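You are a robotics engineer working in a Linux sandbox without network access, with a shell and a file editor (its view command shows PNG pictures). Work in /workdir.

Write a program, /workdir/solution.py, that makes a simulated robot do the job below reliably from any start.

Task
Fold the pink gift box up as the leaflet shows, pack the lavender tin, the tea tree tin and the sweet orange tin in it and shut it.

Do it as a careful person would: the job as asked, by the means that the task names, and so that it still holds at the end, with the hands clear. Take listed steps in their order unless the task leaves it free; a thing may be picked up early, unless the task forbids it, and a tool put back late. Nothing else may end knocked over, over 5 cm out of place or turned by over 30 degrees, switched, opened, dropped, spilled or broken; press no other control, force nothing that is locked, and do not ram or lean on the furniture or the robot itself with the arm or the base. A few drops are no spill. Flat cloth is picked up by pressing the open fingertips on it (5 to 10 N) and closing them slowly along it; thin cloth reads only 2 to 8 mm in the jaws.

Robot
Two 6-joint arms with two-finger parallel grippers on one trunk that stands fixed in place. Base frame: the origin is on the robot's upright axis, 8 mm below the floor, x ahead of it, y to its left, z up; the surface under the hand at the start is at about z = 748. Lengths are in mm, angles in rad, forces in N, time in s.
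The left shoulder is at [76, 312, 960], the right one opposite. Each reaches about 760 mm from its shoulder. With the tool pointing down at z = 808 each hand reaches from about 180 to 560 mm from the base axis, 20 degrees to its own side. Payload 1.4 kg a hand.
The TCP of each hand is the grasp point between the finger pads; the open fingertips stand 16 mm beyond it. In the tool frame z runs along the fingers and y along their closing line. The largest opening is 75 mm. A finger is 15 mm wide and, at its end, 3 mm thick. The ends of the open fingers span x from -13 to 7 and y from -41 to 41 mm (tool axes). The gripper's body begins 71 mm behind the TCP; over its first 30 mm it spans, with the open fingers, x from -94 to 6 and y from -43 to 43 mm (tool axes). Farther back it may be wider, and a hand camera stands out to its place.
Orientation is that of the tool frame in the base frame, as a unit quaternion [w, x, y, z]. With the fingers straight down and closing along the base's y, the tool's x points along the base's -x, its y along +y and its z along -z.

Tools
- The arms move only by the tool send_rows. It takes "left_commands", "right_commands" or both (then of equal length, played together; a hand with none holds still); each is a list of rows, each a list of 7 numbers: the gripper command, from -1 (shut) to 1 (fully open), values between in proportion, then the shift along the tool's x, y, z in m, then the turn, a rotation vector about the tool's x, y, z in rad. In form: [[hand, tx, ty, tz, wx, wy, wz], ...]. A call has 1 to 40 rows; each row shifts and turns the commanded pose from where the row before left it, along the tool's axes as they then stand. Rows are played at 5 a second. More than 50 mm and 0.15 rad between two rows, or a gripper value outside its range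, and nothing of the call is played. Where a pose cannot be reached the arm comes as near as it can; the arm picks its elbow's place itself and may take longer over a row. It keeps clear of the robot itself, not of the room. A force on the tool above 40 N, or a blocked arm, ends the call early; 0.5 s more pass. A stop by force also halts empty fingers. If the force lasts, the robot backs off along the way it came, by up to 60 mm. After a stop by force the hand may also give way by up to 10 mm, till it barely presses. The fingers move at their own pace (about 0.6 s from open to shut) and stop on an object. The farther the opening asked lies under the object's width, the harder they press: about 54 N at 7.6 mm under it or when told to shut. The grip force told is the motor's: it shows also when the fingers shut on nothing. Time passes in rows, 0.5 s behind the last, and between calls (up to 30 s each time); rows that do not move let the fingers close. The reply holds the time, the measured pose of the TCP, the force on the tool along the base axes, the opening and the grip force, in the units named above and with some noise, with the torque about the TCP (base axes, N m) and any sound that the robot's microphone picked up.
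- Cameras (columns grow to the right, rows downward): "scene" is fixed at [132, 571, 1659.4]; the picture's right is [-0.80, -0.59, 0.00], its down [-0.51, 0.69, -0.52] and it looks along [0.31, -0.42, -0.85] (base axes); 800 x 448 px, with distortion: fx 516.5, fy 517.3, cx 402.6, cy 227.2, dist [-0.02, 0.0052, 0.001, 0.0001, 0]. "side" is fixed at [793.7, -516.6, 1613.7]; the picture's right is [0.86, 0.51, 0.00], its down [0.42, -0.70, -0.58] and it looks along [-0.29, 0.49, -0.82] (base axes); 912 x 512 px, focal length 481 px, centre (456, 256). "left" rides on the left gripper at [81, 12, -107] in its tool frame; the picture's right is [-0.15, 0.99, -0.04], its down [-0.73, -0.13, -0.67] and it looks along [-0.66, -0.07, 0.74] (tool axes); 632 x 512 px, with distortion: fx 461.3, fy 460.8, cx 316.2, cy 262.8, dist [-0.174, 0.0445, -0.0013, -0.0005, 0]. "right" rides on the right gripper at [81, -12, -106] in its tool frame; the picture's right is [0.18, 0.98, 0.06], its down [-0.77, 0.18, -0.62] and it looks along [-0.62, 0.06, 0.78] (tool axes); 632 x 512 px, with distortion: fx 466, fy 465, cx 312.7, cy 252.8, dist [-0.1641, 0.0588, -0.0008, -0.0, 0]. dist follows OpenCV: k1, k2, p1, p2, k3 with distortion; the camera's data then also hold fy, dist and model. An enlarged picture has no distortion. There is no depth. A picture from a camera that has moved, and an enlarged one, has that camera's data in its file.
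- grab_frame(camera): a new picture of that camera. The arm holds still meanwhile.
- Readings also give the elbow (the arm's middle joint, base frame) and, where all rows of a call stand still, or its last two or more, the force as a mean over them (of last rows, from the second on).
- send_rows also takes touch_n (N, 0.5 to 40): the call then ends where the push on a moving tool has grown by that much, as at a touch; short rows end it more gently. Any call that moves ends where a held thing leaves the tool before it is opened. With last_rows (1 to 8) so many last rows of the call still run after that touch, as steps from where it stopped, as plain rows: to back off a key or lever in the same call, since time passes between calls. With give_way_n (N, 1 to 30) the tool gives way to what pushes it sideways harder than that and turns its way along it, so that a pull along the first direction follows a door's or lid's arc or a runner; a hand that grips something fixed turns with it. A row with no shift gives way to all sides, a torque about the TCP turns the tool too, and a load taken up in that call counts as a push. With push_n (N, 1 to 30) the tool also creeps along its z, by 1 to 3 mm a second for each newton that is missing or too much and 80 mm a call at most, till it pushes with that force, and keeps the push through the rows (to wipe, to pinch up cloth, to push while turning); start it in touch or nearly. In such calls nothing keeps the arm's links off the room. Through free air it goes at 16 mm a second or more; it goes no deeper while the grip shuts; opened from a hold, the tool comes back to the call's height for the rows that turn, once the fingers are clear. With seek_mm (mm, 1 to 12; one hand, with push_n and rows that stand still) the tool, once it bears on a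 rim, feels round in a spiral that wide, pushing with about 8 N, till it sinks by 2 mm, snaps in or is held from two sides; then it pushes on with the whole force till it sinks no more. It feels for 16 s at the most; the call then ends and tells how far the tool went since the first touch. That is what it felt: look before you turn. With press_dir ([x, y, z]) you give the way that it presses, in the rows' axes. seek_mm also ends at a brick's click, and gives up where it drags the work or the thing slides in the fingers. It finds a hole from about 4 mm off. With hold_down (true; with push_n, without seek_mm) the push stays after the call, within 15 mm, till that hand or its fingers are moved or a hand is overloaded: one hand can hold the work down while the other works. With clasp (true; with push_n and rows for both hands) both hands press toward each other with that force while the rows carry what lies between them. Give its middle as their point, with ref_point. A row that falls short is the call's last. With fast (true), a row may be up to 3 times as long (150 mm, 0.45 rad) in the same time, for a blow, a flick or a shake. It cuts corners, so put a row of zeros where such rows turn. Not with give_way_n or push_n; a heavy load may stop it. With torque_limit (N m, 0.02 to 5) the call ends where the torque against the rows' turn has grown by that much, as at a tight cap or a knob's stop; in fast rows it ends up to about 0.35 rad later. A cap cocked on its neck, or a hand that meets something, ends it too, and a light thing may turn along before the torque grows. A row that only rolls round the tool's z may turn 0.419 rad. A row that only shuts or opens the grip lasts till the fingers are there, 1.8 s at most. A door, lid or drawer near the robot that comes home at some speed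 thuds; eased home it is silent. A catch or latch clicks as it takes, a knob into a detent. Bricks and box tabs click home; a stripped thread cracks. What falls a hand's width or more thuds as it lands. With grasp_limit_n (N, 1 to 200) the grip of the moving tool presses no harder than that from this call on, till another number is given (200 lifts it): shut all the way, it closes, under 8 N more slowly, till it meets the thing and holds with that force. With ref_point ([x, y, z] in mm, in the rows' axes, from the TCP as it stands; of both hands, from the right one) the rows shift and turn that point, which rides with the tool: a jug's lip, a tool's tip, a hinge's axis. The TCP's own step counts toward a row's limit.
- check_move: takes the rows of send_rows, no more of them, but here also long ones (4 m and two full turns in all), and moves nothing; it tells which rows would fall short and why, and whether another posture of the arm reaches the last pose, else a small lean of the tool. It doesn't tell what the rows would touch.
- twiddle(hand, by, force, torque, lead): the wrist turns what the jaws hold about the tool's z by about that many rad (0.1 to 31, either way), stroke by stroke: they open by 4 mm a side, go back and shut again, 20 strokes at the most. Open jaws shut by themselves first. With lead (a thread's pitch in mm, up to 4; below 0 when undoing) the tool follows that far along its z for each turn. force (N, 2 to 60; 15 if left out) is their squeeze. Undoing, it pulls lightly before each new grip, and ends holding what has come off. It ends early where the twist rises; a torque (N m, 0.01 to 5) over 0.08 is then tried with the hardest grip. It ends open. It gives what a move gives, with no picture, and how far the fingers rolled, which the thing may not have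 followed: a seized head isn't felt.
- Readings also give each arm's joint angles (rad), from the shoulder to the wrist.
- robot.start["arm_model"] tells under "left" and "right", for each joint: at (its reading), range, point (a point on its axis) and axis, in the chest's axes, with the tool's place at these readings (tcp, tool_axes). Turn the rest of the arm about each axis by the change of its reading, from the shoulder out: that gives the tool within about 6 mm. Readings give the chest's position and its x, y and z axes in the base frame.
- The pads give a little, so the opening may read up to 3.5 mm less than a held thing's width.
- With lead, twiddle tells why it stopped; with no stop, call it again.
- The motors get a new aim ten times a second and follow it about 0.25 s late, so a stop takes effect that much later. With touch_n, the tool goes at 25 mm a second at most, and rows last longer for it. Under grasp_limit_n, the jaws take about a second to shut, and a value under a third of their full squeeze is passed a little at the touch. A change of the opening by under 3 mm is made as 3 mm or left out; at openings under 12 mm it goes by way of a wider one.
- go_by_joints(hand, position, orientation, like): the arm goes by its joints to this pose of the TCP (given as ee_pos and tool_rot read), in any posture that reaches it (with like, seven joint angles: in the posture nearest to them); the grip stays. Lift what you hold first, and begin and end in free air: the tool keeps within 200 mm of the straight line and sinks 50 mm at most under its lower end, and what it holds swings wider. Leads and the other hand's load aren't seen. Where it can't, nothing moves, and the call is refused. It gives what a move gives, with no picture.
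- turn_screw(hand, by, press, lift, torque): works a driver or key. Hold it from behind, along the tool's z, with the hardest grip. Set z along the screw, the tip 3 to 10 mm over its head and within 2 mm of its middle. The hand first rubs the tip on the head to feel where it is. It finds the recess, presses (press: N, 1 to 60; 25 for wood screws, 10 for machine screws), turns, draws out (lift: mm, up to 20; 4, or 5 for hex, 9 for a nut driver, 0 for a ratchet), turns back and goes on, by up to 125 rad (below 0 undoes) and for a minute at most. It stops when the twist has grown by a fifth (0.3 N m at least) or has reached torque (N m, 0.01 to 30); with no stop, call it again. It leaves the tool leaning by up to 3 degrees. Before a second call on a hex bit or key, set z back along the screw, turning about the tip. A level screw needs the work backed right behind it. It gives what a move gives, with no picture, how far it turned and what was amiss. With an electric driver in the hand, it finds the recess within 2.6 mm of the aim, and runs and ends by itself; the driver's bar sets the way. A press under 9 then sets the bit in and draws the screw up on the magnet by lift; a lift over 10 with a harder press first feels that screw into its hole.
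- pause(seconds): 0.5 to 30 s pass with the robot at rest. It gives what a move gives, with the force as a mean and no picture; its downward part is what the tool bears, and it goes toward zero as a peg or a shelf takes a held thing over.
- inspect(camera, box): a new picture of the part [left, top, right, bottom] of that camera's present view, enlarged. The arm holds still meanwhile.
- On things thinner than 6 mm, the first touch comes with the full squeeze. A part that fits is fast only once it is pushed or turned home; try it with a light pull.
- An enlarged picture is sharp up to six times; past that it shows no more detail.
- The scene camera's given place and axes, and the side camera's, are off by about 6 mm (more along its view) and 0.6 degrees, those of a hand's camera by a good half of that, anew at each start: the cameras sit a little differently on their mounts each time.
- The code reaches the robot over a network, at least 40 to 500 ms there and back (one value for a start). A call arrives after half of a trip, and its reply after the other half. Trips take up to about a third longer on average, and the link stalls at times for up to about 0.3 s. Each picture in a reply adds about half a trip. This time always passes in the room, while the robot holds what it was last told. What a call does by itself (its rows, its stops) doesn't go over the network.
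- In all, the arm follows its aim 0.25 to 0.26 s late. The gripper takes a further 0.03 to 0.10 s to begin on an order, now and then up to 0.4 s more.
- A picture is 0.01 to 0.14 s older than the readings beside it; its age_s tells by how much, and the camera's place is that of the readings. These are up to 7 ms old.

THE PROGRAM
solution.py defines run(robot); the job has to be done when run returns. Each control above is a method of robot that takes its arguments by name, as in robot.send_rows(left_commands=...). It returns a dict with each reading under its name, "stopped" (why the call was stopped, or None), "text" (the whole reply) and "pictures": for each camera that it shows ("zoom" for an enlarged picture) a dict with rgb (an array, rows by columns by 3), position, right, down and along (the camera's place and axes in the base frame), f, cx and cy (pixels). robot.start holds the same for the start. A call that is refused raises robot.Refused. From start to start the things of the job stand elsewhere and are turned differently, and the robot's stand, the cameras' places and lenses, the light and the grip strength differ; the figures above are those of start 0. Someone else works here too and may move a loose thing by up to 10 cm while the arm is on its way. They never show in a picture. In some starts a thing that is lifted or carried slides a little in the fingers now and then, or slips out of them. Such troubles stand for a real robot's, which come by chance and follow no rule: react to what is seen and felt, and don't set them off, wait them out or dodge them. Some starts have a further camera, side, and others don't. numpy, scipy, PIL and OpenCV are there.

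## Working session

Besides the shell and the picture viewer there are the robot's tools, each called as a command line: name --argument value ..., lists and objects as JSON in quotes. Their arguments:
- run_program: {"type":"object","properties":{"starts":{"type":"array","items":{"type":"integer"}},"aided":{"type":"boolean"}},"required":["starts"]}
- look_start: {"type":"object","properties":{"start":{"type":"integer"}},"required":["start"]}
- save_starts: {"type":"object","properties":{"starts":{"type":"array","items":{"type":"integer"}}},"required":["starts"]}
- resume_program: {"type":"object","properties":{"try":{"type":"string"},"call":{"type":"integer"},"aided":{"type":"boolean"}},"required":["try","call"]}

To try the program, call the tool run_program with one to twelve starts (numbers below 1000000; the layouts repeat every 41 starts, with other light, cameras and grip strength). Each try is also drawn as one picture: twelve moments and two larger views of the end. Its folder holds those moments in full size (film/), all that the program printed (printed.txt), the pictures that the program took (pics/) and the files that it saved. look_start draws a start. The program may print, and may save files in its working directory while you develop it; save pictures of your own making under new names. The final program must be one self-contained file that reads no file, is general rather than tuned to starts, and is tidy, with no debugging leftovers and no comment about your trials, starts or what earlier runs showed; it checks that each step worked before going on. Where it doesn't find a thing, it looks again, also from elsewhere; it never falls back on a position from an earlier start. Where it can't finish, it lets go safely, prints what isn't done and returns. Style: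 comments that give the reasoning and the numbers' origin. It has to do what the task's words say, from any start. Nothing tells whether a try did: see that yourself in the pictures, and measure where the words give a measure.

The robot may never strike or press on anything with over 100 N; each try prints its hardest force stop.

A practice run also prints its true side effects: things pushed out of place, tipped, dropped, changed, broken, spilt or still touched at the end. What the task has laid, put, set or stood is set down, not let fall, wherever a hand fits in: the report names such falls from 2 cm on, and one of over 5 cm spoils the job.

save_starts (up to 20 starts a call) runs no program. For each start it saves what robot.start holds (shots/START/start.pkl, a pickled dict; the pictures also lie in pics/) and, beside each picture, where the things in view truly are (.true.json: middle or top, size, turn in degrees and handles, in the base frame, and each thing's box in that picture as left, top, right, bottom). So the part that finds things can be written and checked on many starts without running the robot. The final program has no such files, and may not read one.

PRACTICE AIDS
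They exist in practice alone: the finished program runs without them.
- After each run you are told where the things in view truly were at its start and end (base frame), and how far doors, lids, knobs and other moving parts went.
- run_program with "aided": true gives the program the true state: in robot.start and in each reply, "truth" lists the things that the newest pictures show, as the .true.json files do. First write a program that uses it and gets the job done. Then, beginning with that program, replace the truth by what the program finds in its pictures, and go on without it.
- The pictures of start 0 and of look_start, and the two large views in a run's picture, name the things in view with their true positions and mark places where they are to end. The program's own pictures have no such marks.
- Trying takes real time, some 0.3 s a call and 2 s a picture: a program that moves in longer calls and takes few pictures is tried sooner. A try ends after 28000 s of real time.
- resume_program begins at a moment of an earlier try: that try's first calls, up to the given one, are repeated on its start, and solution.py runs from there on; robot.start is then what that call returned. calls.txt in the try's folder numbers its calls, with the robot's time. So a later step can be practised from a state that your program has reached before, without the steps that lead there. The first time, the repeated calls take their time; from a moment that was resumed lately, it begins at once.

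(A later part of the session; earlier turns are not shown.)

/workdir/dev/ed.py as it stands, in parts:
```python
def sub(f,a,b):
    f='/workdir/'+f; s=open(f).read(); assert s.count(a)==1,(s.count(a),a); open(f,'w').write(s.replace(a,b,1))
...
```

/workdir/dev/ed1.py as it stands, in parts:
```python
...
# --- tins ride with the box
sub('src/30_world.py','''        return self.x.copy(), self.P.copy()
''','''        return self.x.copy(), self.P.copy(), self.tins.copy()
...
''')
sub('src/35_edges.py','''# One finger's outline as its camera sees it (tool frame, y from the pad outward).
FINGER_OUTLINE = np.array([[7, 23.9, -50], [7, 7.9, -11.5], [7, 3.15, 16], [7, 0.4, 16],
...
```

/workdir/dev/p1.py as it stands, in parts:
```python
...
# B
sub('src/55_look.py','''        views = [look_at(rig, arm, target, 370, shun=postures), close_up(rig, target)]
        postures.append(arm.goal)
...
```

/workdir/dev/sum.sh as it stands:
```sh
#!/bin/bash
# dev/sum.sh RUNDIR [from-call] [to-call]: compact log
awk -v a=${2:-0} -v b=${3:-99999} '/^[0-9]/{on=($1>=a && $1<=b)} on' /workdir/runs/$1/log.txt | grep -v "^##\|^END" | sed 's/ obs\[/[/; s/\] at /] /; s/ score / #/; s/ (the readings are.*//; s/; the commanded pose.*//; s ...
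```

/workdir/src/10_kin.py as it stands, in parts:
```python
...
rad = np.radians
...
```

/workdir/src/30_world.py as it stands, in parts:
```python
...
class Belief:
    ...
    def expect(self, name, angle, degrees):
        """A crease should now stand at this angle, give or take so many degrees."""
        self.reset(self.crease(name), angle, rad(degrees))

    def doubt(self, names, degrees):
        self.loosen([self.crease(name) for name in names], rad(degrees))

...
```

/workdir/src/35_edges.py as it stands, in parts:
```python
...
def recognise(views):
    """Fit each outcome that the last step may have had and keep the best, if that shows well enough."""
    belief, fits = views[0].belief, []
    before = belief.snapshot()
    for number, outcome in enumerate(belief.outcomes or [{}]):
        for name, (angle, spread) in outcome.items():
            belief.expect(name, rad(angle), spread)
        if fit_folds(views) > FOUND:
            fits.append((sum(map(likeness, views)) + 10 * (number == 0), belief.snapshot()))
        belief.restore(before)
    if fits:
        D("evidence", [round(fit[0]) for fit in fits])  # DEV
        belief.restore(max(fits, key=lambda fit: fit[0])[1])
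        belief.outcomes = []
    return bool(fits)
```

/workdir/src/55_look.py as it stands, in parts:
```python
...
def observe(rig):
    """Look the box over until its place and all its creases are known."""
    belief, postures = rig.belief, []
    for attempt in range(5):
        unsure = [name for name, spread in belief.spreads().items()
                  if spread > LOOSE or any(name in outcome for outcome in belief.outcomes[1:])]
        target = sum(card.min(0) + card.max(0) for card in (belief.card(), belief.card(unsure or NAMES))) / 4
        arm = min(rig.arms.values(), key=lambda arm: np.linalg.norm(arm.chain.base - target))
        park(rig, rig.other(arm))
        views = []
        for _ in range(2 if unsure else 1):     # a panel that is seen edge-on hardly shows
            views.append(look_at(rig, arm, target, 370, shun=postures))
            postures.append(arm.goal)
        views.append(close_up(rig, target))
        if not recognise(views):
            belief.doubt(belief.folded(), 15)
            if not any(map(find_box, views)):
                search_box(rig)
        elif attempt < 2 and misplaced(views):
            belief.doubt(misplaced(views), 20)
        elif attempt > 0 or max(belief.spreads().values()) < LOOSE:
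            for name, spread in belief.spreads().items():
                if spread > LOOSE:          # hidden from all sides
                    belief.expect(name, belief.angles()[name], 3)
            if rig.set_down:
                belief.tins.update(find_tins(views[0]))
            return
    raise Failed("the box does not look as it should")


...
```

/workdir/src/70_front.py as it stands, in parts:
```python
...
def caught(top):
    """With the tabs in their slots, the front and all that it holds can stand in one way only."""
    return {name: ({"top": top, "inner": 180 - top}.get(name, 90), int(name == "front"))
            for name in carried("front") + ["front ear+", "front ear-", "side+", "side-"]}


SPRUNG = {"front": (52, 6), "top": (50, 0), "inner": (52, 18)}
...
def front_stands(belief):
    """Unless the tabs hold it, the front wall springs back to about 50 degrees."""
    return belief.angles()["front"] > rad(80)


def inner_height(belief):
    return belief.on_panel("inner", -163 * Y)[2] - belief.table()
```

View /workdir/pics/w.png

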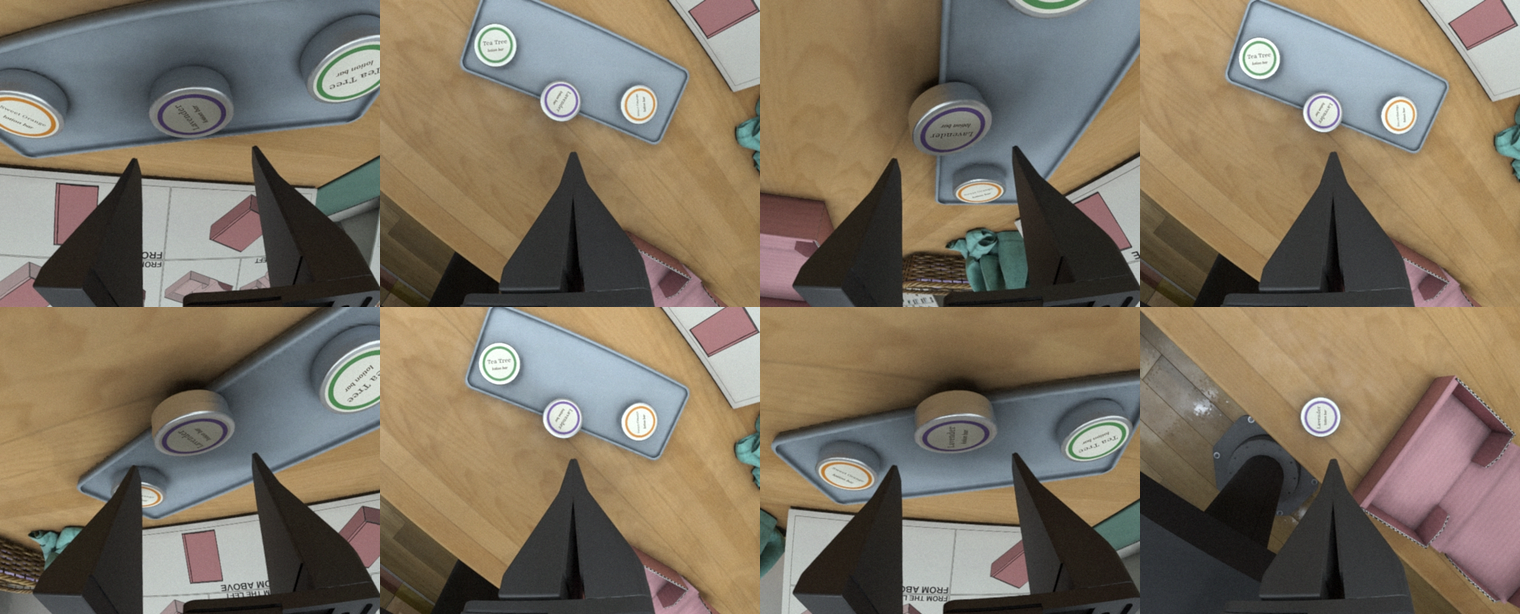

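```bash
cd /workdir/dev && cat > t1.py <<'E'
from ed import *
sub('src/30_world.py','''    def doubt(self, names, degrees):''','''    def assume(self, outcome):
        """An outcome gives creases' angles and their spreads, in degrees."""
        for name, (angle, spread) in outcome.items():
            self.expect(name, rad(angle), spread)

    def doubt(self, names, degrees):''')
sub('src/35_edges.py','''        for name, (angle, spread) in outcome.items():
            belief.expect(name, rad(angle), spread)
''','''        belief.assume(outcome)
''')
sub('src/55_look.py','''            if rig.set_down:
''','''            if front_stands(belief) and inner_height(belief) > 15:
                belief.assume(caught(90))   # pink on pink, the inner wall hardly shows; but only it holds the front up
            if rig.set_down:
''')
E
python3 t1.py; cd ..
grep -n "# DEV" src/*.py | cut -c1-170; grep -n "\bP(\|\bD(" src/*.py | grep -v "# DEV"; cat src/75_carry.py
```

```text
src/35_edges.py:108:    view.matched = pixels[seen], agreement[seen]  # DEV
src/35_edges.py:232:        D("evidence", [round(fit[0]) for fit in fits])  # DEV
src/40_arm.py:51:        self.felt = np.array(reply[self.hand + "_force"], float)  # DEV
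src/60_fold.py:99:    S(rig, "dwell")  # DEV
src/90_main.py:26:    P("TROUBLE", trouble, [f.name for f in traceback.extract_tb(trouble.__traceback__)])  # DEV


def carry_way(hand, goal):
    """The way of a hand that holds a standing wall by its top and slides the box to (x, y, yaw)."""
    belief = hand.arm.belief
    angle, origin = belief.angles()[hand.name], belief.box_pose()[0]
    angle = np.pi / 2 if angle > rad(80) else angle         # the pads set it upright
    middle = (INNER_Y - TOP_Y) / 2 if hand.name == "front" else 0.0
    tip, axes = hand.pose(30 * np.exp(1j * angle) - middle, angle - np.pi / 2)
    shift, turn = np.r_[goal[:2] - origin[:2], 0], wrap(goal[2] - belief.x[belief.at["box"][3]])
    shares = np.linspace(0, 1, 5 + int((np.linalg.norm(shift) + 200 * abs(turn)) / 8))
    poses = [(origin + share * shift + about(2, share * turn) @ (tip - origin), about(2, share * turn) @ axes)
             for share in shares ** 2 * (3 - 2 * shares)]
    return Way(hand.arm, poses, np.zeros(3), 12 * (1 + axes[2, 2]), 30.0)


def handles(belief):
    """The walls that stand well enough to move the box by."""
    return (["front"] * int(front_stands(belief))
            + [name for name in ("side+", "side-") if belief.angles()[name] > rad(55)])


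def carry(rig, goal, walls=()):
    belief = rig.belief
    hands = [Straddle(*choice) for choice in itertools.product(
        rig.arms.values(), walls or handles(belief), (-20, 20), (1, -1), rad([-30, -15, 0, 15, 30]))]

    def score(hand):
        way, held = carry_way(hand, goal), carried("front") if hand.name == "front" else [hand.name]
        card = belief.card([name for name in NAMES if name not in held])
        return (worth(min(way.room()[0].min(), 2 * hand_gap(card, way.tips[0], way.axes[0], way.opening)))
                - way.price + 2 * len(held))

    scores = [score(hand) for hand in hands]
    yield max(scores)
    hand = hands[np.argmax(scores)]
    arm, way = hand.arm, carry_way(hand, goal)
    park(rig, rig.other(arm))
    come_over(rig, arm, way.tips[0], way.axes[0], way.opening)
    glance(rig, arm)
    way = carry_way(hand, goal)
    sink(rig, arm, way.tips[0], way.axes[0])
    shut(rig, arm, 18)
    belief.doubt([hand.name], 2)
    if hand.name == "front" and not rig.clicked:
        belief.outcomes = [{}, SPRUNG]
    rig.move(arm, arm.joints(way.tips + 2 * Z, way.axes)[0])
    belief.put(goal)
    belief.nudged(6.0)
    rig.move(arm, [arm.goal], None, way.opening)
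    rise(rig, arm)


def right_wall(rig, name):
    return carry(rig, rig.belief.place(), [name])


def drag(rig, goal):
    """Slide the flat blank, without turning it, by a fingertip on its centre of mass."""
    belief = rig.belief
    shift = np.r_[(goal - belief.place())[:2], 0]
    spots = belief.on_panel("floor", [0, 45, SKIN]) + np.linspace(0, 1, 20)[:, None] * shift
    ways = [Way(arm, [(spot + standing(axes), axes) for spot in spots], 2 * unit(shift) - 6 * Z, 12 * (1 + axes[2, 2]))
            for arm in rig.arms.values() for axes in ORIENTATIONS[::5]]
    scores = [worth(way.room()[0].min()) - way.price for way in ways]
    yield max(scores)
    way = ways[np.argmax(scores)]
    park(rig, rig.other(way.arm))
    hold(rig, way.arm, [0, 45, SKIN], way.axes[0], 6)
    rig.move(way.arm, way.arm.joints(way.tips, way.axes)[0], way.forces)
    belief.put(goal)
    belief.nudged(20.0)
    let_go(rig, way.arm)


# ---------------------------------------------------------------------------
# Where to work on the box. Each step is a generator: it plans, yields a score for the room
# that its plan has, and acts only when it is run on.
# ---------------------------------------------------------------------------

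HOME = np.array([385, -135, rad(178)])      # here both arms reach most of the blank
GOOD = 14.0                                 # a score beyond this is not worth moving the box for


def apart(places, place):
    """A distance between places (x, y, yaw) of the box."""
    step = places - place
    return np.linalg.norm([step[..., 0], 0.5 * step[..., 1], 200 * wrap(step[..., 2])], axis=0)


def open_places(belief):
    """Places that the box can be slid to in a straight line, where it lies well on the table."""
    here, clutter, origin = belief.place(), belief.clutter, belief.box_pose()[0]
    yaws = here[2] + (wrap(HOME[2] + rad(np.arange(-56, 41, 4)) - here[2]) if handles(belief) else np.zeros(1))
    places = np.array(list(itertools.product(range(335, 490, 10), range(-345, 130, 15), yaws)))

    def moved(points, places):
        return points @ about(2, -places[:, 2]) + np.c_[places[:, :2], np.full(len(places), origin[2])][:, None]

    def support(places):
        feet = grid((-90, 90), (-WALL_Y, WALL_Y if "back" in belief.folded() else 170))
        return (moved(feet, places) @ clutter.inward).min(1) - clutter.edge

    def gap(places):
        return clutter.gap(moved(belief.in_box(belief.card()[::3]), places)).min(1)

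    places = places[support(places) > min(5, support(here[None])[0])]
    for share, least in ((1, 12), (0.7, 3), (0.4, 3)):
        places = places[gap(here + share * (places - here)) >= min(least, gap(here[None])[0] + 12 * share - 7)]
    return places


def best_place(rig, step, elsewhere):
    """Climb from the open place nearest home to one where the step has room; None: stay."""
    belief = rig.belief
    here, everywhere = belief.place(), open_places(belief)

    def merit(place):
        before = belief.snapshot()
        belief.put(place)
        score = next(step())
        belief.restore(before)
        return min(score, GOOD) - apart(place, HOME) / 20

    staying = merit(here) + (2.5 if handles(belief) else GOOD + apart(here, HOME) / 20)
    if elsewhere:
        staying, everywhere = staying - 15, everywhere[apart(everywhere, here) > 25]
    best, centre = -np.inf, HOME
    for count, spacing in ((25, 30), (120, 11)):        # finely only while no place will do
        places = everywhere
        for _ in range(count):
            places = places[GOOD - apart(places, HOME) / 20 > max(best, staying) + 0.5]
            if not len(places) or spacing < 30 and max(best, staying) > -20:
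                break
            place = places[np.argmin(apart(places, centre) + 0.2 * apart(places, HOME))]
            value = merit(place)
            if value > best:
                best, centre = value, place
            places = places[apart(places, place) > min(max(0.3 * (GOOD - value), 14), spacing)]
    return centre if best > staying else None


def perform(plan):
    if next(plan) < -60:
        raise Failed("the hands have no room for that")
    next(plan, None)


def make_room(rig, step, elsewhere):
    """Move the box to where the step goes best, in stages if no one hand reaches all the way.

    `elsewhere` asks for a new place, because the step has been tried in vain at this one.
    """
    belief = rig.belief
    goal = best_place(rig, step, elsewhere) if elsewhere or next(step()) < GOOD - 3 else None
    move = carry if handles(belief) else drag
    for _ in range(3):
        here = belief.place()
        if goal is None or apart(here, goal) < 12:
            return
        stages = [here + share * (goal - here) * [1, 1, move is carry] for share in (1, 0.7, 0.4)]
        perform(move(rig, max(stages, key=lambda stage: min(next(move(rig, stage)), 3))))
        observe(rig)
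```

```bash
cd /workdir && for r in 17 47 56; do echo == $r; dev/sum.sh 100_start$r | grep -B2 -A3 TROUBLE | cut -c1-220; done; for r in runs/100_*; do echo $r $(grep -c "ROLL_FRONT" $r/log.txt) $(grep -c RIGHT_WALL $r/log.txt) $(grep -c CLOSE_LID $r/log.txt) $(grep -c PRESS_LID $r/log.txt) $(grep -c CARRY $r/log.txt) $(grep -c FOLD_EAR $r/log.txt) $(grep -c RAISE_PANEL $r/log.txt) $(grep -c HEARD $r/log.txt) $(grep -c "heard: click" $r/log.txt); done
```

```text
== 17
608 FOLD_EAR be+ #21 [13] 395,-333,159 be+=88
660 CARRY 445,-225,150 () #21 [4] 452,-227,150
683 FOLD_EAR be- #-inf TROUBLE the hands have no room for that ['attempt', 'perform', 'perform'] [4] 451,-227,150
692 CARRY 365,-315,142 () #19 [4] 367,-312,143
709 FOLD_EAR be- #19 [11] 367,-313,143 be-=87
757 RAISE_PANEL inner 50 0 #16 [11] 368,-311,143 top=-2/6^20 inner=27/20^39 fe-=91/85
== 47
938 RAISE_BACK #9 [15] 380,-160,175 back=43
989 PACK_TIN lavender tin True #6 [8] 380,-160,176
1026 PACK_TIN lavender tin True #11 TROUBLE the lavender tin is not where it was [ 'pack_tin'] [4] 381,-159,176
1053 PACK_TIN lavender tin True #11 [4] 380,-160,176
1089 CARRY 385,-105,178 () #25 [4] 387,-106,178
1108 PACK_TIN tea tree tin True #13 [6] 387,-105,178
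== 56
932 RAISE_BACK #5 [13] 406,-140,181 back=43 lid=3/1
994 CARRY 405,-165,178 () #25 [22] 404,-165,178 front=86/89 top=90/88 inner=90 fe+=76/90 fe-=78/90
1033 PACK_TIN lavender tin True #7 TROUBLE the lavender tin is not where it was [ 'pack_tin'] [8] 405,-165,178
1074 PACK_TIN lavender tin True #8 [8] 405,-165,178
1107 PACK_TIN lavender tin True #13 [4] 405,-164,178 fe+=78/90
1151 CARRY 415,-75,170 () #24 [4] 415,-77,170
runs/100_start14 1 0 1 0 3 4 14 0 1
runs/100_start17 1 0 1 0 13 7 14 0 0
runs/100_start18 1 0 0 0 9 4 15 0 1
runs/100_start2 1 0 1 1 5 5 13 0 1
runs/100_start41 1 0 1 0 5 5 14 0 1
runs/100_start44 1 0 1 0 9 4 14 0 1
runs/100_start45 1 0 1 0 5 4 13 0 1
runs/100_start47 1 0 1 0 3 4 13 0 1
runs/100_start53 1 0 1 0 6 7 13 0 1
runs/100_start56 1 0 1 0 4 4 13 0 1
runs/100_start60 1 0 1 0 3 4 13 0 1
runs/100_start7 1 0 1 0 6 4 13 0 1
```

```bash
cd /workdir && dev/sum.sh 100_start17 750 1000 | cut -c1-330; dev/sum.sh 100_start2 | tail -3 | cut -c1-300; grep -n -i "click\|heard\|sound" runs/100_start17/calls.txt runs/100_start17/detail.txt | head; sed -n '/^class Rig/,$p' src/40_arm.py
```

```text
757 RAISE_PANEL inner 50 0 #16 [11] 368,-311,143 top=-2/6^20 inner=27/20^39 fe-=91/85
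789 ROLL_FRONT #-3  !! 847 row 4 (left hand): the held thing left the tool [11] 368,-312,143 front=89 top=77^98 inner=103/101^110 s-=90 fe-=90^99
903 PRESS_FRONT #22 [9] 368,-314,143 top=90/92 inner=90/87
930 CARRY 368,-314,143 ['front'] #25 [11] 366,-315,143
957 CARRY 366,-315,143 ['front'] #25 [11] 365,-316,143
986 CARRY 415,-255,154 () #25 [9] 416,-257,154 top=90/88 inner=90
1173 PACK_TIN sweet orange tin True #13 [6] 387,-76,178
1213 CLOSE_LID #14 [18] 387,-75,178 back=89/87 lid=86/90 flap=88^119 be+=90
1285 PRESS_LID #22 [9] 387,-76,178 front=86/89 lid=90/93 flap=88 UNDONE []
class Rig:
    """Both arms and the cameras, with the belief that they feed."""

    def __init__(self, robot):
        self.robot = robot
        self.belief = Belief(robot.start)
        self.arms = {hand: Arm(self.belief, hand, robot.start) for hand in HANDS}
        self.left, self.right = self.arms["left"], self.arms["right"]
        self.clicked = False                # the microphone has heard the front's tabs go home
        self.set_down = set()               # the tins that were still in the fingers where they were let go

    def other(self, arm):
        return self.left if arm is self.right else self.right

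    def take(self, reply):
        for arm in self.arms.values():
            arm.read(reply)
            if reply["stopped"]:
                arm.relax()
        self.listen(reply)

    def listen(self, reply):
        self.clicked |= bool(re.search("heard:.*click", reply["text"]))
        return reply["text"]

    def wait(self, seconds):
        reply = self.robot.pause(seconds=seconds)
        self.take(reply)
        if reply["stopped"]:
            raise Failed(reply["stopped"])

    def play(self, steps, slips=10, **options):
        """Run the steps of one arm, or equally many of both at once."""
        done, count = 0, min(map(len, steps.values()))
        while done < count:
            before = {arm: dict(vars(arm)) for arm in steps}
            rows, reached = {arm.hand + "_commands": [] for arm in steps}, []
            while done < count and len(reached) < 33:   # a step may take several of the 40 rows
                parts = [arm.rows(*steps[arm][done]) for arm in steps]
                done += 1
                reached += [done] * max(map(len, parts))
                for own, part in zip(rows.values(), parts):
                    own += part + [part[-1][:1] + [0.0] * 6] * (len(reached) - len(own) - len(part))
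            # A row that falls short would shift all later ones, so none may.
            verdict = self.listen(self.robot.check_move(**rows))
            short = re.search(r"would fall short\D*(\d+)", verdict)
            if short:
                for arm, state in before.items():
                    vars(arm).update(state, aim=steps[arm][reached[:int(short[1])][-1] - 1][0])
                raise Failed(verdict)
            reply = self.robot.send_rows(**rows, **options)
            self.take(reply)
            if reply["stopped"] or "out of reach" in reply["text"]:
                for arm in steps:
                    arm.relax()
                # Card that comes off one finger in the course of a fold ends a call too.
                slip = re.search(r"stopped in row (\d+).*left the tool", reply["text"])
                if not (slip and slips):
                    raise Failed(reply["stopped"] or "an arm fell short")
                done = min(reached[:int(slip[1])][-1], count - 1)
                slips -= 1

    def anchor(self, arm):
        """Rows are relative, so tell the robot outright which pose they are to count from."""
        p, R = arm.chain.forward(arm.q)
        with contextlib.suppress(self.robot.Refused):       # too close to the other arm just now
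            reply = self.robot.go_by_joints(hand=arm.hand, position=[float(v) for v in p], orientation=quaternion(R))
            arm.relax()
            self.take(reply)
            arm.adrift = False

    def move(self, arm, goals, forces=None, grips=None, **options):
        self.play({arm: arm.steps(goals, forces, grips)}, **options)

    def travel(self, arm, goals):
        """A move that ends in free air, where any miss tells how the joints droop."""
        self.move(arm, goals, np.zeros(3))
        if np.linalg.norm(arm.pose()[0] - arm.pose(arm.goal)[0]) > 14:
            raise Failed(f"the {arm.hand} hand has met something")
        arm.droop = arm.droop + 0.3 * np.clip(arm.goal - arm.q, -0.008, 0.008)

    def view(self, camera, box=None):
        """A new picture, or an enlarged part of one, with the arms blanked out."""
        if box is None:
            picture = self.robot.grab_frame(camera=camera)["pictures"][camera]
        else:
            picture = self.robot.inspect(camera=camera, box=box)["pictures"]["zoom"]
        view = View(self.belief, camera, picture, self.arms.get(camera))
        for arm in self.arms.values():
            if arm.hand != camera:
                view.hide(balls(arm.chain, arm.q, arm.opening), RADII)
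        return view
```

```bash
cd /workdir && cat src/10_kin.py src/20_box.py; sed -n '1,/^class Rig/p' src/40_arm.py
```

```text
import contextlib
import functools
import itertools
import re

import cv2
import numpy as np

rad = np.radians
X, Y, Z = np.eye(3)


class Failed(Exception):
    """A step did not work out."""


def unit(v):
    v = np.asarray(v, float)
    return v / np.maximum(np.linalg.norm(v, axis=-1, keepdims=True), 1e-9)


def rot(vector):
    """Rotation matrix of a rotation vector."""
    return cv2.Rodrigues(np.asarray(vector, float))[0]


def rotvec(matrix):
    return cv2.Rodrigues(np.ascontiguousarray(matrix, float))[0].ravel()


def about(axis, angle):
    """Rotations about coordinate axis 0, 1 or 2, for an array of angles."""
    angle = np.asarray(angle, float)
    i, j = (axis + 1) % 3, (axis + 2) % 3
    out = np.zeros(angle.shape + (3, 3))
    out[..., axis, axis] = 1
    out[..., i, i] = out[..., j, j] = np.cos(angle)
    out[..., j, i] = np.sin(angle)
    out[..., i, j] = -out[..., j, i]
    return out


def frame(z, x):
    """Tool axes with the fingers along z and the camera's side as near to x as can be."""
    z = unit(z)
    x = unit(x - z * (z @ x))
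    return np.c_[x, np.cross(z, x), z]


def wrap(angle):
    return (angle + np.pi) % (2 * np.pi) - np.pi


# ---------------------------------------------------------------------------
# Kinematics
# ---------------------------------------------------------------------------

MOVING_JOINTS = [0, 1, 3, 4, 5, 6]      # the third of the seven readings is a fixed joint
TIP = np.array([0.0, 0.0, 16.0])        # middle of the shut fingers' flat end, tool frame


class Chain:
    """Closed-form kinematics of one arm, with lengths from robot.start["arm_model"].

    Joint vectors are (azimuth, shoulder, elbow, wrist pitch, wrist swing, roll), with
    the left arm's mirrored signs undone. Everything works on arrays of them.
    """

    def __init__(self, start, hand):
        model = start["arm_model"][hand]
        at, limits, point, axis = (np.array(model[key], float)[MOVING_JOINTS]
                                   for key in ("at", "range", "point", "axis"))
        mirror = np.sign(axis[0, 2])
        self.sign = np.array([mirror, 1, 1, 1, mirror, mirror])
        self.zero = np.array([0, 0, 0, 0, np.pi / 2, 0])
        self.low, self.high = np.sort((limits.T - self.zero) * self.sign, axis=0)
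        self.base = np.r_[point[0, :2], point[1, 2]] + start["chest position"]
        self.shoulder = np.linalg.norm((point[1] - point[0])[:2])
        self.upper, self.fore = np.linalg.norm(np.diff(point[1:4], axis=0), axis=1)
        fore = point[3] - point[2]
        self.crank = np.arctan2(fore @ np.cross(axis[1], Z), fore[2]) - at[1] - at[2]
        self.low[2] = 0.2 - self.crank      # keep clear of the stretched elbow
        wrist = point[4] + axis[4] * ((point[3] - point[4]) @ axis[4])
        self.wrist = np.linalg.norm(wrist - point[3])
        self.tool = np.array(model["tool_axes"]) @ (model["tcp"] - wrist)

    def from_reading(self, angles):
        return (np.array(angles)[MOVING_JOINTS] - self.zero) * self.sign

    def links(self, q):
        """Shoulder, elbow, wrist pitch joint and wrist centre."""
        azimuth = q[..., :1]
        slope = np.cumsum(q[..., 1:4], axis=-1) + [0, self.crank, 0]
        slope = np.concatenate([np.full_like(azimuth, np.pi / 2), slope], axis=-1)
        length = np.array([self.shoulder, self.upper, self.fore, self.wrist])
        out = np.cumsum(length * np.sin(slope), axis=-1)
        up = np.cumsum(length * np.cos(slope), axis=-1)
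        return self.base + np.stack([out * np.cos(azimuth), out * np.sin(azimuth), up], axis=-1)

    def forward(self, q):
        R = (about(2, q[..., 0]) @ about(1, q[..., 1:4].sum(-1))
             @ about(0, q[..., 4]) @ about(2, q[..., 5]))
        return self.links(q)[..., 3, :] + R @ self.tool, R

    def inverse(self, p, R):
        """Joints for TCP poses, and the room (rad) to the nearest limit; below 0: unreachable."""
        w = p - R @ self.tool - self.base
        azimuth = np.arctan2(w[..., 1], w[..., 0])
        M = about(2, -azimuth) @ R
        pitch = np.arctan2(M[..., 0, 2], M[..., 2, 2]) % (2 * np.pi)
        swing = -np.arcsin(np.clip(M[..., 1, 2], -1, 1))
        roll = np.arctan2(M[..., 1, 0], M[..., 1, 1])
        out = np.hypot(w[..., 0], w[..., 1]) - self.shoulder - self.wrist * np.sin(pitch)
        up = w[..., 2] - self.wrist * np.cos(pitch)
        cos = (out ** 2 + up ** 2 - self.upper ** 2 - self.fore ** 2) / (2 * self.upper * self.fore)
        bend = np.arccos(np.clip(cos, -1, 1))
        shoulder = np.arctan2(out, up) - np.arctan2(self.fore * np.sin(bend),
                                                    self.upper + self.fore * np.cos(bend))
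        elbow = bend - self.crank
        q = np.stack([azimuth, shoulder, elbow, pitch - shoulder - elbow, swing, roll], axis=-1)
        return q, np.minimum(q - self.low, self.high - q).min(-1)

    def tip_jacobian(self, q, aside=0.0):
        """How a fingertip, that far along the tool's y, moves (mm) per rad of each joint: 6 x 3."""
        p, R = self.forward(q[..., None, :] + 1e-5 * np.r_[np.zeros((1, 6)), np.eye(6)])
        tips = p + R @ (TIP + aside * Y)
        return (tips[..., 1:, :] - tips[..., :1, :]) / 1e-5


# ---------------------------------------------------------------------------
# The box. Its frame lies in the middle of the floor panel, half way through the card:
# x along the long side, y towards the lid, z up. Sizes are measured from enlarged pictures
# of the flat blank. Panels that come in pairs end in "+" or "-", the sign of their x.
# ---------------------------------------------------------------------------

SKIN = 1.4              # half the card's thickness
CREASE_MOMENT = 1.5     # N mm that each mm of a crease resists with, from pushing on the card
SIDE_X, WALL_Y, EAR_Y = 96.5, 61.6, 58.2
TOP_Y, INNER_Y, LID_Y, FLAP_Y, WING_X = 109.6, 116.4, 109.5, 222.2, 92.2


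def mirrored(half):
    return half + [(-x, y) for x, y in half[::-1]]


class Panel:
    """A flat piece of the blank that turns about a crease in its parent."""

    def __init__(self, parent, crease, outward, outline):
        self.parent = parent
        self.outward = np.r_[outward, 0.0]              # from the crease to the free edge
        self.pivot = self.outward * crease
        self.axis = np.cross(self.outward, Z)           # a positive angle folds it up
        outline = np.array(outline, float)
        if cv2.contourArea(outline.astype(np.float32), True) < 0:
            outline = outline[::-1]
        self.outline = outline                          # counter-clockwise
        rim = [a + share * (b - a) for a, b in zip(outline, np.roll(outline, -1, axis=0))
               for share in np.arange(0, 1, 7 / np.linalg.norm(b - a))]
        low, high = outline.min(0), outline.max(0)
        face = [(x, y) for x in np.arange(low[0], high[0], 16) for y in np.arange(low[1], high[1], 16)
                if cv2.pointPolygonTest(outline.astype(np.float32), (x, y), True) > 5]
        self.points = np.c_[rim + face, np.zeros(len(rim + face))]      # for keeping hands clear
        self.moment = CREASE_MOMENT * np.ptp(outline @ self.axis[:2])


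def blank_panels():
    panels = {
        "floor": Panel(None, 0, (1, 0), mirrored([(SIDE_X, -WALL_Y), (SIDE_X, WALL_Y)])),
        "front": Panel("floor", WALL_Y, (0, -1), mirrored([(98, -WALL_Y), (98, -TOP_Y)])),
        "top": Panel("front", TOP_Y, (0, -1), mirrored([(94, -TOP_Y), (94, -INNER_Y)])),
        "inner": Panel("top", INNER_Y, (0, -1), mirrored(
            [(93.7, -INNER_Y), (91.2, -163), (72, -163), (69, -166), (39, -166), (36, -163)])),
        "back": Panel("floor", WALL_Y, (0, 1), mirrored([(96.9, WALL_Y), (96.9, LID_Y)])),
        "lid": Panel("back", LID_Y, (0, 1), mirrored([(WING_X, LID_Y), (WING_X, FLAP_Y)])),
        "flap": Panel("lid", FLAP_Y, (0, 1), mirrored([(87.6, FLAP_Y), (76, 262.7)])),
    }
    pairs = {
        "side": ("floor", SIDE_X, (1, 0),
                 [(SIDE_X, -EAR_Y), (145, -EAR_Y), (145, EAR_Y), (SIDE_X, EAR_Y)]),
        "front ear": ("side", EAR_Y, (0, -1), [(100.2, -EAR_Y), (143.2, -EAR_Y), (143.2, -98.3),
                                               (133.2, -118.6), (100.2, -118.6)]),
        "back ear": ("side", EAR_Y, (0, 1), [(100.2, EAR_Y), (143.2, EAR_Y), (143.2, 93.4),
                                             (132.5, 114), (100.2, 114)]),
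        "wing": ("lid", WING_X, (1, 0), [(WING_X, 216.8), (132.4, 201), (132.4, 160), (125.1, 145),
                                         (117.4, 132.7), (109.1, 123), (99.1, 117), (WING_X, 116)]),
    }
    for name, (parent, crease, outward, outline) in pairs.items():
        for mark, sign in (("+", 1), ("-", -1)):
            panels[name + mark] = Panel(parent + mark if parent in pairs else parent, crease,
                                        np.multiply(outward, (sign, 1)),
                                        np.multiply(outline, (sign, 1)))
    return panels


PANELS = blank_panels()
NAMES = list(PANELS)
CREASES = NAMES[1:]


def panel_poses(angles):
    """Rotation and shift that take each panel from the flat blank to the folded box."""
    poses = {"floor": (np.eye(3), np.zeros(3))}
    for name in CREASES:
        panel = PANELS[name]
        R, t = poses[panel.parent]
        turn = rot(panel.axis * angles.get(name, 0.0))
        poses[name] = R @ turn, t + R @ (panel.pivot - turn @ panel.pivot)
    return poses


def blank_map():
    """Which panel each square mm of the blank belongs to; the floor's middle is at [300, 300]."""
    numbers = np.full((600, 600), -1, np.int32)
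    for number, panel in enumerate(PANELS.values()):
        cv2.fillPoly(numbers, [np.round(panel.outline[:, ::-1] + 300).astype(np.int32)], number)
    return numbers


def panel_at(points, numbers=blank_map()):
    cells = np.clip(points[..., :2] + 300.5, 0, 599).astype(int)
    return numbers[cells[..., 0], cells[..., 1]]


def blank_edges():
    """Points 4 mm apart along the cut edges and creases: place, outward normal, panel, and if cut."""
    edges = []
    for number, panel in enumerate(PANELS.values()):
        corners = panel.outline @ np.eye(2, 3)
        for a, b in zip(corners, np.roll(corners, -1, axis=0)):
            length, normal = np.linalg.norm(b - a), np.cross(unit(b - a), Z)
            beyond = panel_at((a + b) / 2 + 1.1 * normal)
            if length > 8 and (beyond < 0 or beyond > number):
                edges += [(a + s * unit(b - a), normal, number, beyond < 0)
                          for s in np.linspace(2.5, length - 2.5, int(length / 4))]
    return map(np.array, zip(*edges))


EDGE_POINTS, EDGE_NORMALS, EDGE_OWNERS, EDGE_CUT = blank_edges()


def carried(name):
    """The panel and all that hang on it."""
    return [name] + [child for other in CREASES if PANELS[other].parent == name
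                     for child in carried(other)]


# ---------------------------------------------------------------------------
# Moving the arms
# ---------------------------------------------------------------------------

STIFFNESS = np.array([80, 80, 80, 10, 10, 10]) * 1e3    # N mm per rad, from pressing on the table
STICTION = np.array([4, 14, 9, 8, 9, 7]) * 1e-3         # rad that each joint trails its command
FLEX = 0.085            # the gears give by this share of what the motors do, unseen by the readings
MOST_LAG = 178.0        # mm; a tool that lags its command by about 200 counts as blocked
FULL_OPENING = 75.0
EMPTY = 1.6             # shut fingers read up to 1.2 mm, and 2.2 or more with the card between them


def quaternion(R):
    vector = rotvec(R)
    angle = np.linalg.norm(vector)
    return [float(v) for v in np.r_[np.cos(angle / 2), np.sin(angle / 2) * unit(vector)]]


class Arm:
    """One arm: its readings, the pose last commanded, and paths turned into rows."""

    def __init__(self, belief, hand, start):
        self.belief, self.hand, self.chain = belief, hand, belief.chains[hand]
        self.read(start)
        self.command = self.q.copy()        # joints of the commanded pose
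        self.goal = self.q.copy()           # joints that this command is meant to give
        self.heading = np.zeros(6)          # which way each joint last moved, -1 to 1
        self.droop = np.zeros(6)            # what each joint has been found to fall short by
        self.force = np.zeros(3)            # what the fingertip is told to press with
        self.bearing = 0.0                  # where between the fingers, along the tool's y
        self.grip = FULL_OPENING
        self.adrift = True                  # the robot's commanded pose may differ from ours
        self.aim = self.q.copy()            # the last goal that was tried for
        self.shunned = []                   # such goals at which the present step has failed
        picture = start["pictures"][hand]
        p, R = self.chain.forward(self.q)
        axes = np.array([picture[key] for key in ("right", "down", "along")]).T
        self.mount = R.T @ (picture["position"] - p), R.T @ axes
        fit_fingers(View(belief, hand, picture, self), self.opening)

    def read(self, reply):
        q = self.chain.from_reading(reply[self.hand + "_joint angles"])
        # The angles are rounded to 1 mrad, the position more finely: let it correct them.
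        J = self.chain.tip_jacobian(q)
        miss = reply[self.hand + "_ee_pos"] - self.chain.forward(q)[0]
        self.q = q + J @ np.linalg.solve(J.T @ J + 1e4 * np.eye(3), miss)
        self.opening = reply[self.hand + "_opening"]
        self.squeeze = reply[self.hand + "_grasp_force"]
        self.felt = np.array(reply[self.hand + "_force"], float)  # DEV

    def give(self, q, force, bearing):
        """How far the motors lag their command while the fingertip presses with that force."""
        J = self.chain.tip_jacobian(q + self.belief.joint_error(self.hand, q, self.belief.x), bearing)
        return (J @ np.asarray(force, float)[..., None])[..., 0] / STIFFNESS

    def slack(self):
        """True less read angles from the load, and from 0.15 degrees of play in the first gear."""
        return self.heading * [-0.0026, 0, 0, 0, 0, 0] - FLEX * self.give(self.q, self.force, self.bearing)

    def pose(self, q=None):
        """True fingertip and tool axes, by default as now read."""
        p, R = self.belief.tool_pose(self.hand, self.q + self.slack() if q is None else q)
        return p + R @ TIP, R

    def loaded(self, q, force, bearing):
        """The command under which the fingertip, held at joints q, presses with that force."""
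        give = (1 + FLEX) * self.give(q, force, bearing)
        lag = np.linalg.norm(self.chain.forward(q + give)[0] - self.chain.forward(q)[0], axis=-1, keepdims=True)
        return q + give * MOST_LAG / np.maximum(lag, MOST_LAG)

    def joints(self, tips, axes):
        return self.belief.joints_for(self.hand, np.asarray(tips, float), np.asarray(axes))

    def rest(self):
        """Joint angles that fold the arm away to its own side, with the hand high up."""
        return np.array([0.35 * np.sign(self.chain.base[1]), 0.0, 1.75, 1.25, 0.0, 0.0])

    def line(self, poses, step=15.0):
        """Joint goals, one a row, along straight lines through these (fingertip, axes) poses."""
        tips, axes = [], []
        tip, R = self.pose(self.goal)
        for next_tip, next_R in poses:
            turn = rotvec(next_R @ R.T)
            count = int(np.ceil(max(np.linalg.norm(next_tip - tip), 170 * np.linalg.norm(turn), 0.1) / step))
            for share in np.arange(1, count + 1) / count:
                tips.append(tip + share * (next_tip - tip))
                axes.append(rot(share * turn) @ R)
            tip, R = next_tip, next_R
        goals, room = self.joints(tips, axes)
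        if room.min() < -0.02:
            raise Failed(f"the {self.hand} hand cannot reach along its way")
        return goals

    def swing(self, goal):
        """Joint goals straight to the given one, eased at both ends."""
        coarse = self.chain.forward(np.linspace(self.goal, goal, 9))
        length = max(np.linalg.norm(np.diff(coarse[0], axis=0), axis=1).sum() / 26,
                     sum(np.linalg.norm(rotvec(b @ a.T)) for a, b in zip(coarse[1], coarse[1][1:])) / 0.085)
        share = np.linspace(0, 1, int(length) + 3)[1:, None]
        return self.goal + share ** 2 * (3 - 2 * share) * (goal - self.goal)

    def rows(self, goal, force, grip):
        """Rows that lead the soft joints to the goal, ahead by their friction and load."""
        self.heading = np.clip(self.heading + (goal - self.goal) / 0.003, -1, 1)
        self.aim, self.goal, self.force, self.grip = goal, goal, force, float(np.clip(grip, 0, FULL_OPENING))
        command = self.loaded(goal, force, self.bearing) + STICTION * self.heading + self.droop
        return self.rows_to(np.clip(command, self.chain.low + 0.03, self.chain.high - 0.03))

    def steps(self, goals, forces=None, grips=None):
        """(joint goal, fingertip force, opening) for each row; the last two stay if not given."""
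        return list(zip(goals, np.broadcast_to(self.force if forces is None else forces, (len(goals), 3)),
                        np.broadcast_to(self.grip if grips is None else grips, len(goals))))

    def relax(self):
        """After a stop the robot counts its rows from about where the arm has got to."""
        self.command, self.goal, self.force = self.q.copy(), self.q.copy(), np.zeros(3)
        self.adrift = True

    def rows_to(self, command):
        (p, next_p), (R, next_R) = self.chain.forward(np.array([self.command, command]))
        shift, turn = R.T @ (next_p - p), rotvec(R.T @ next_R)
        if np.linalg.norm(shift) > 48 or np.linalg.norm(turn) > 0.145:      # a row's limits
            return self.rows_to((self.command + command) / 2) + self.rows_to(command)
        self.command = command
        return [[2 * self.grip / FULL_OPENING - 1, *map(float, shift / 1000), *map(float, turn)]]


class Rig:
```

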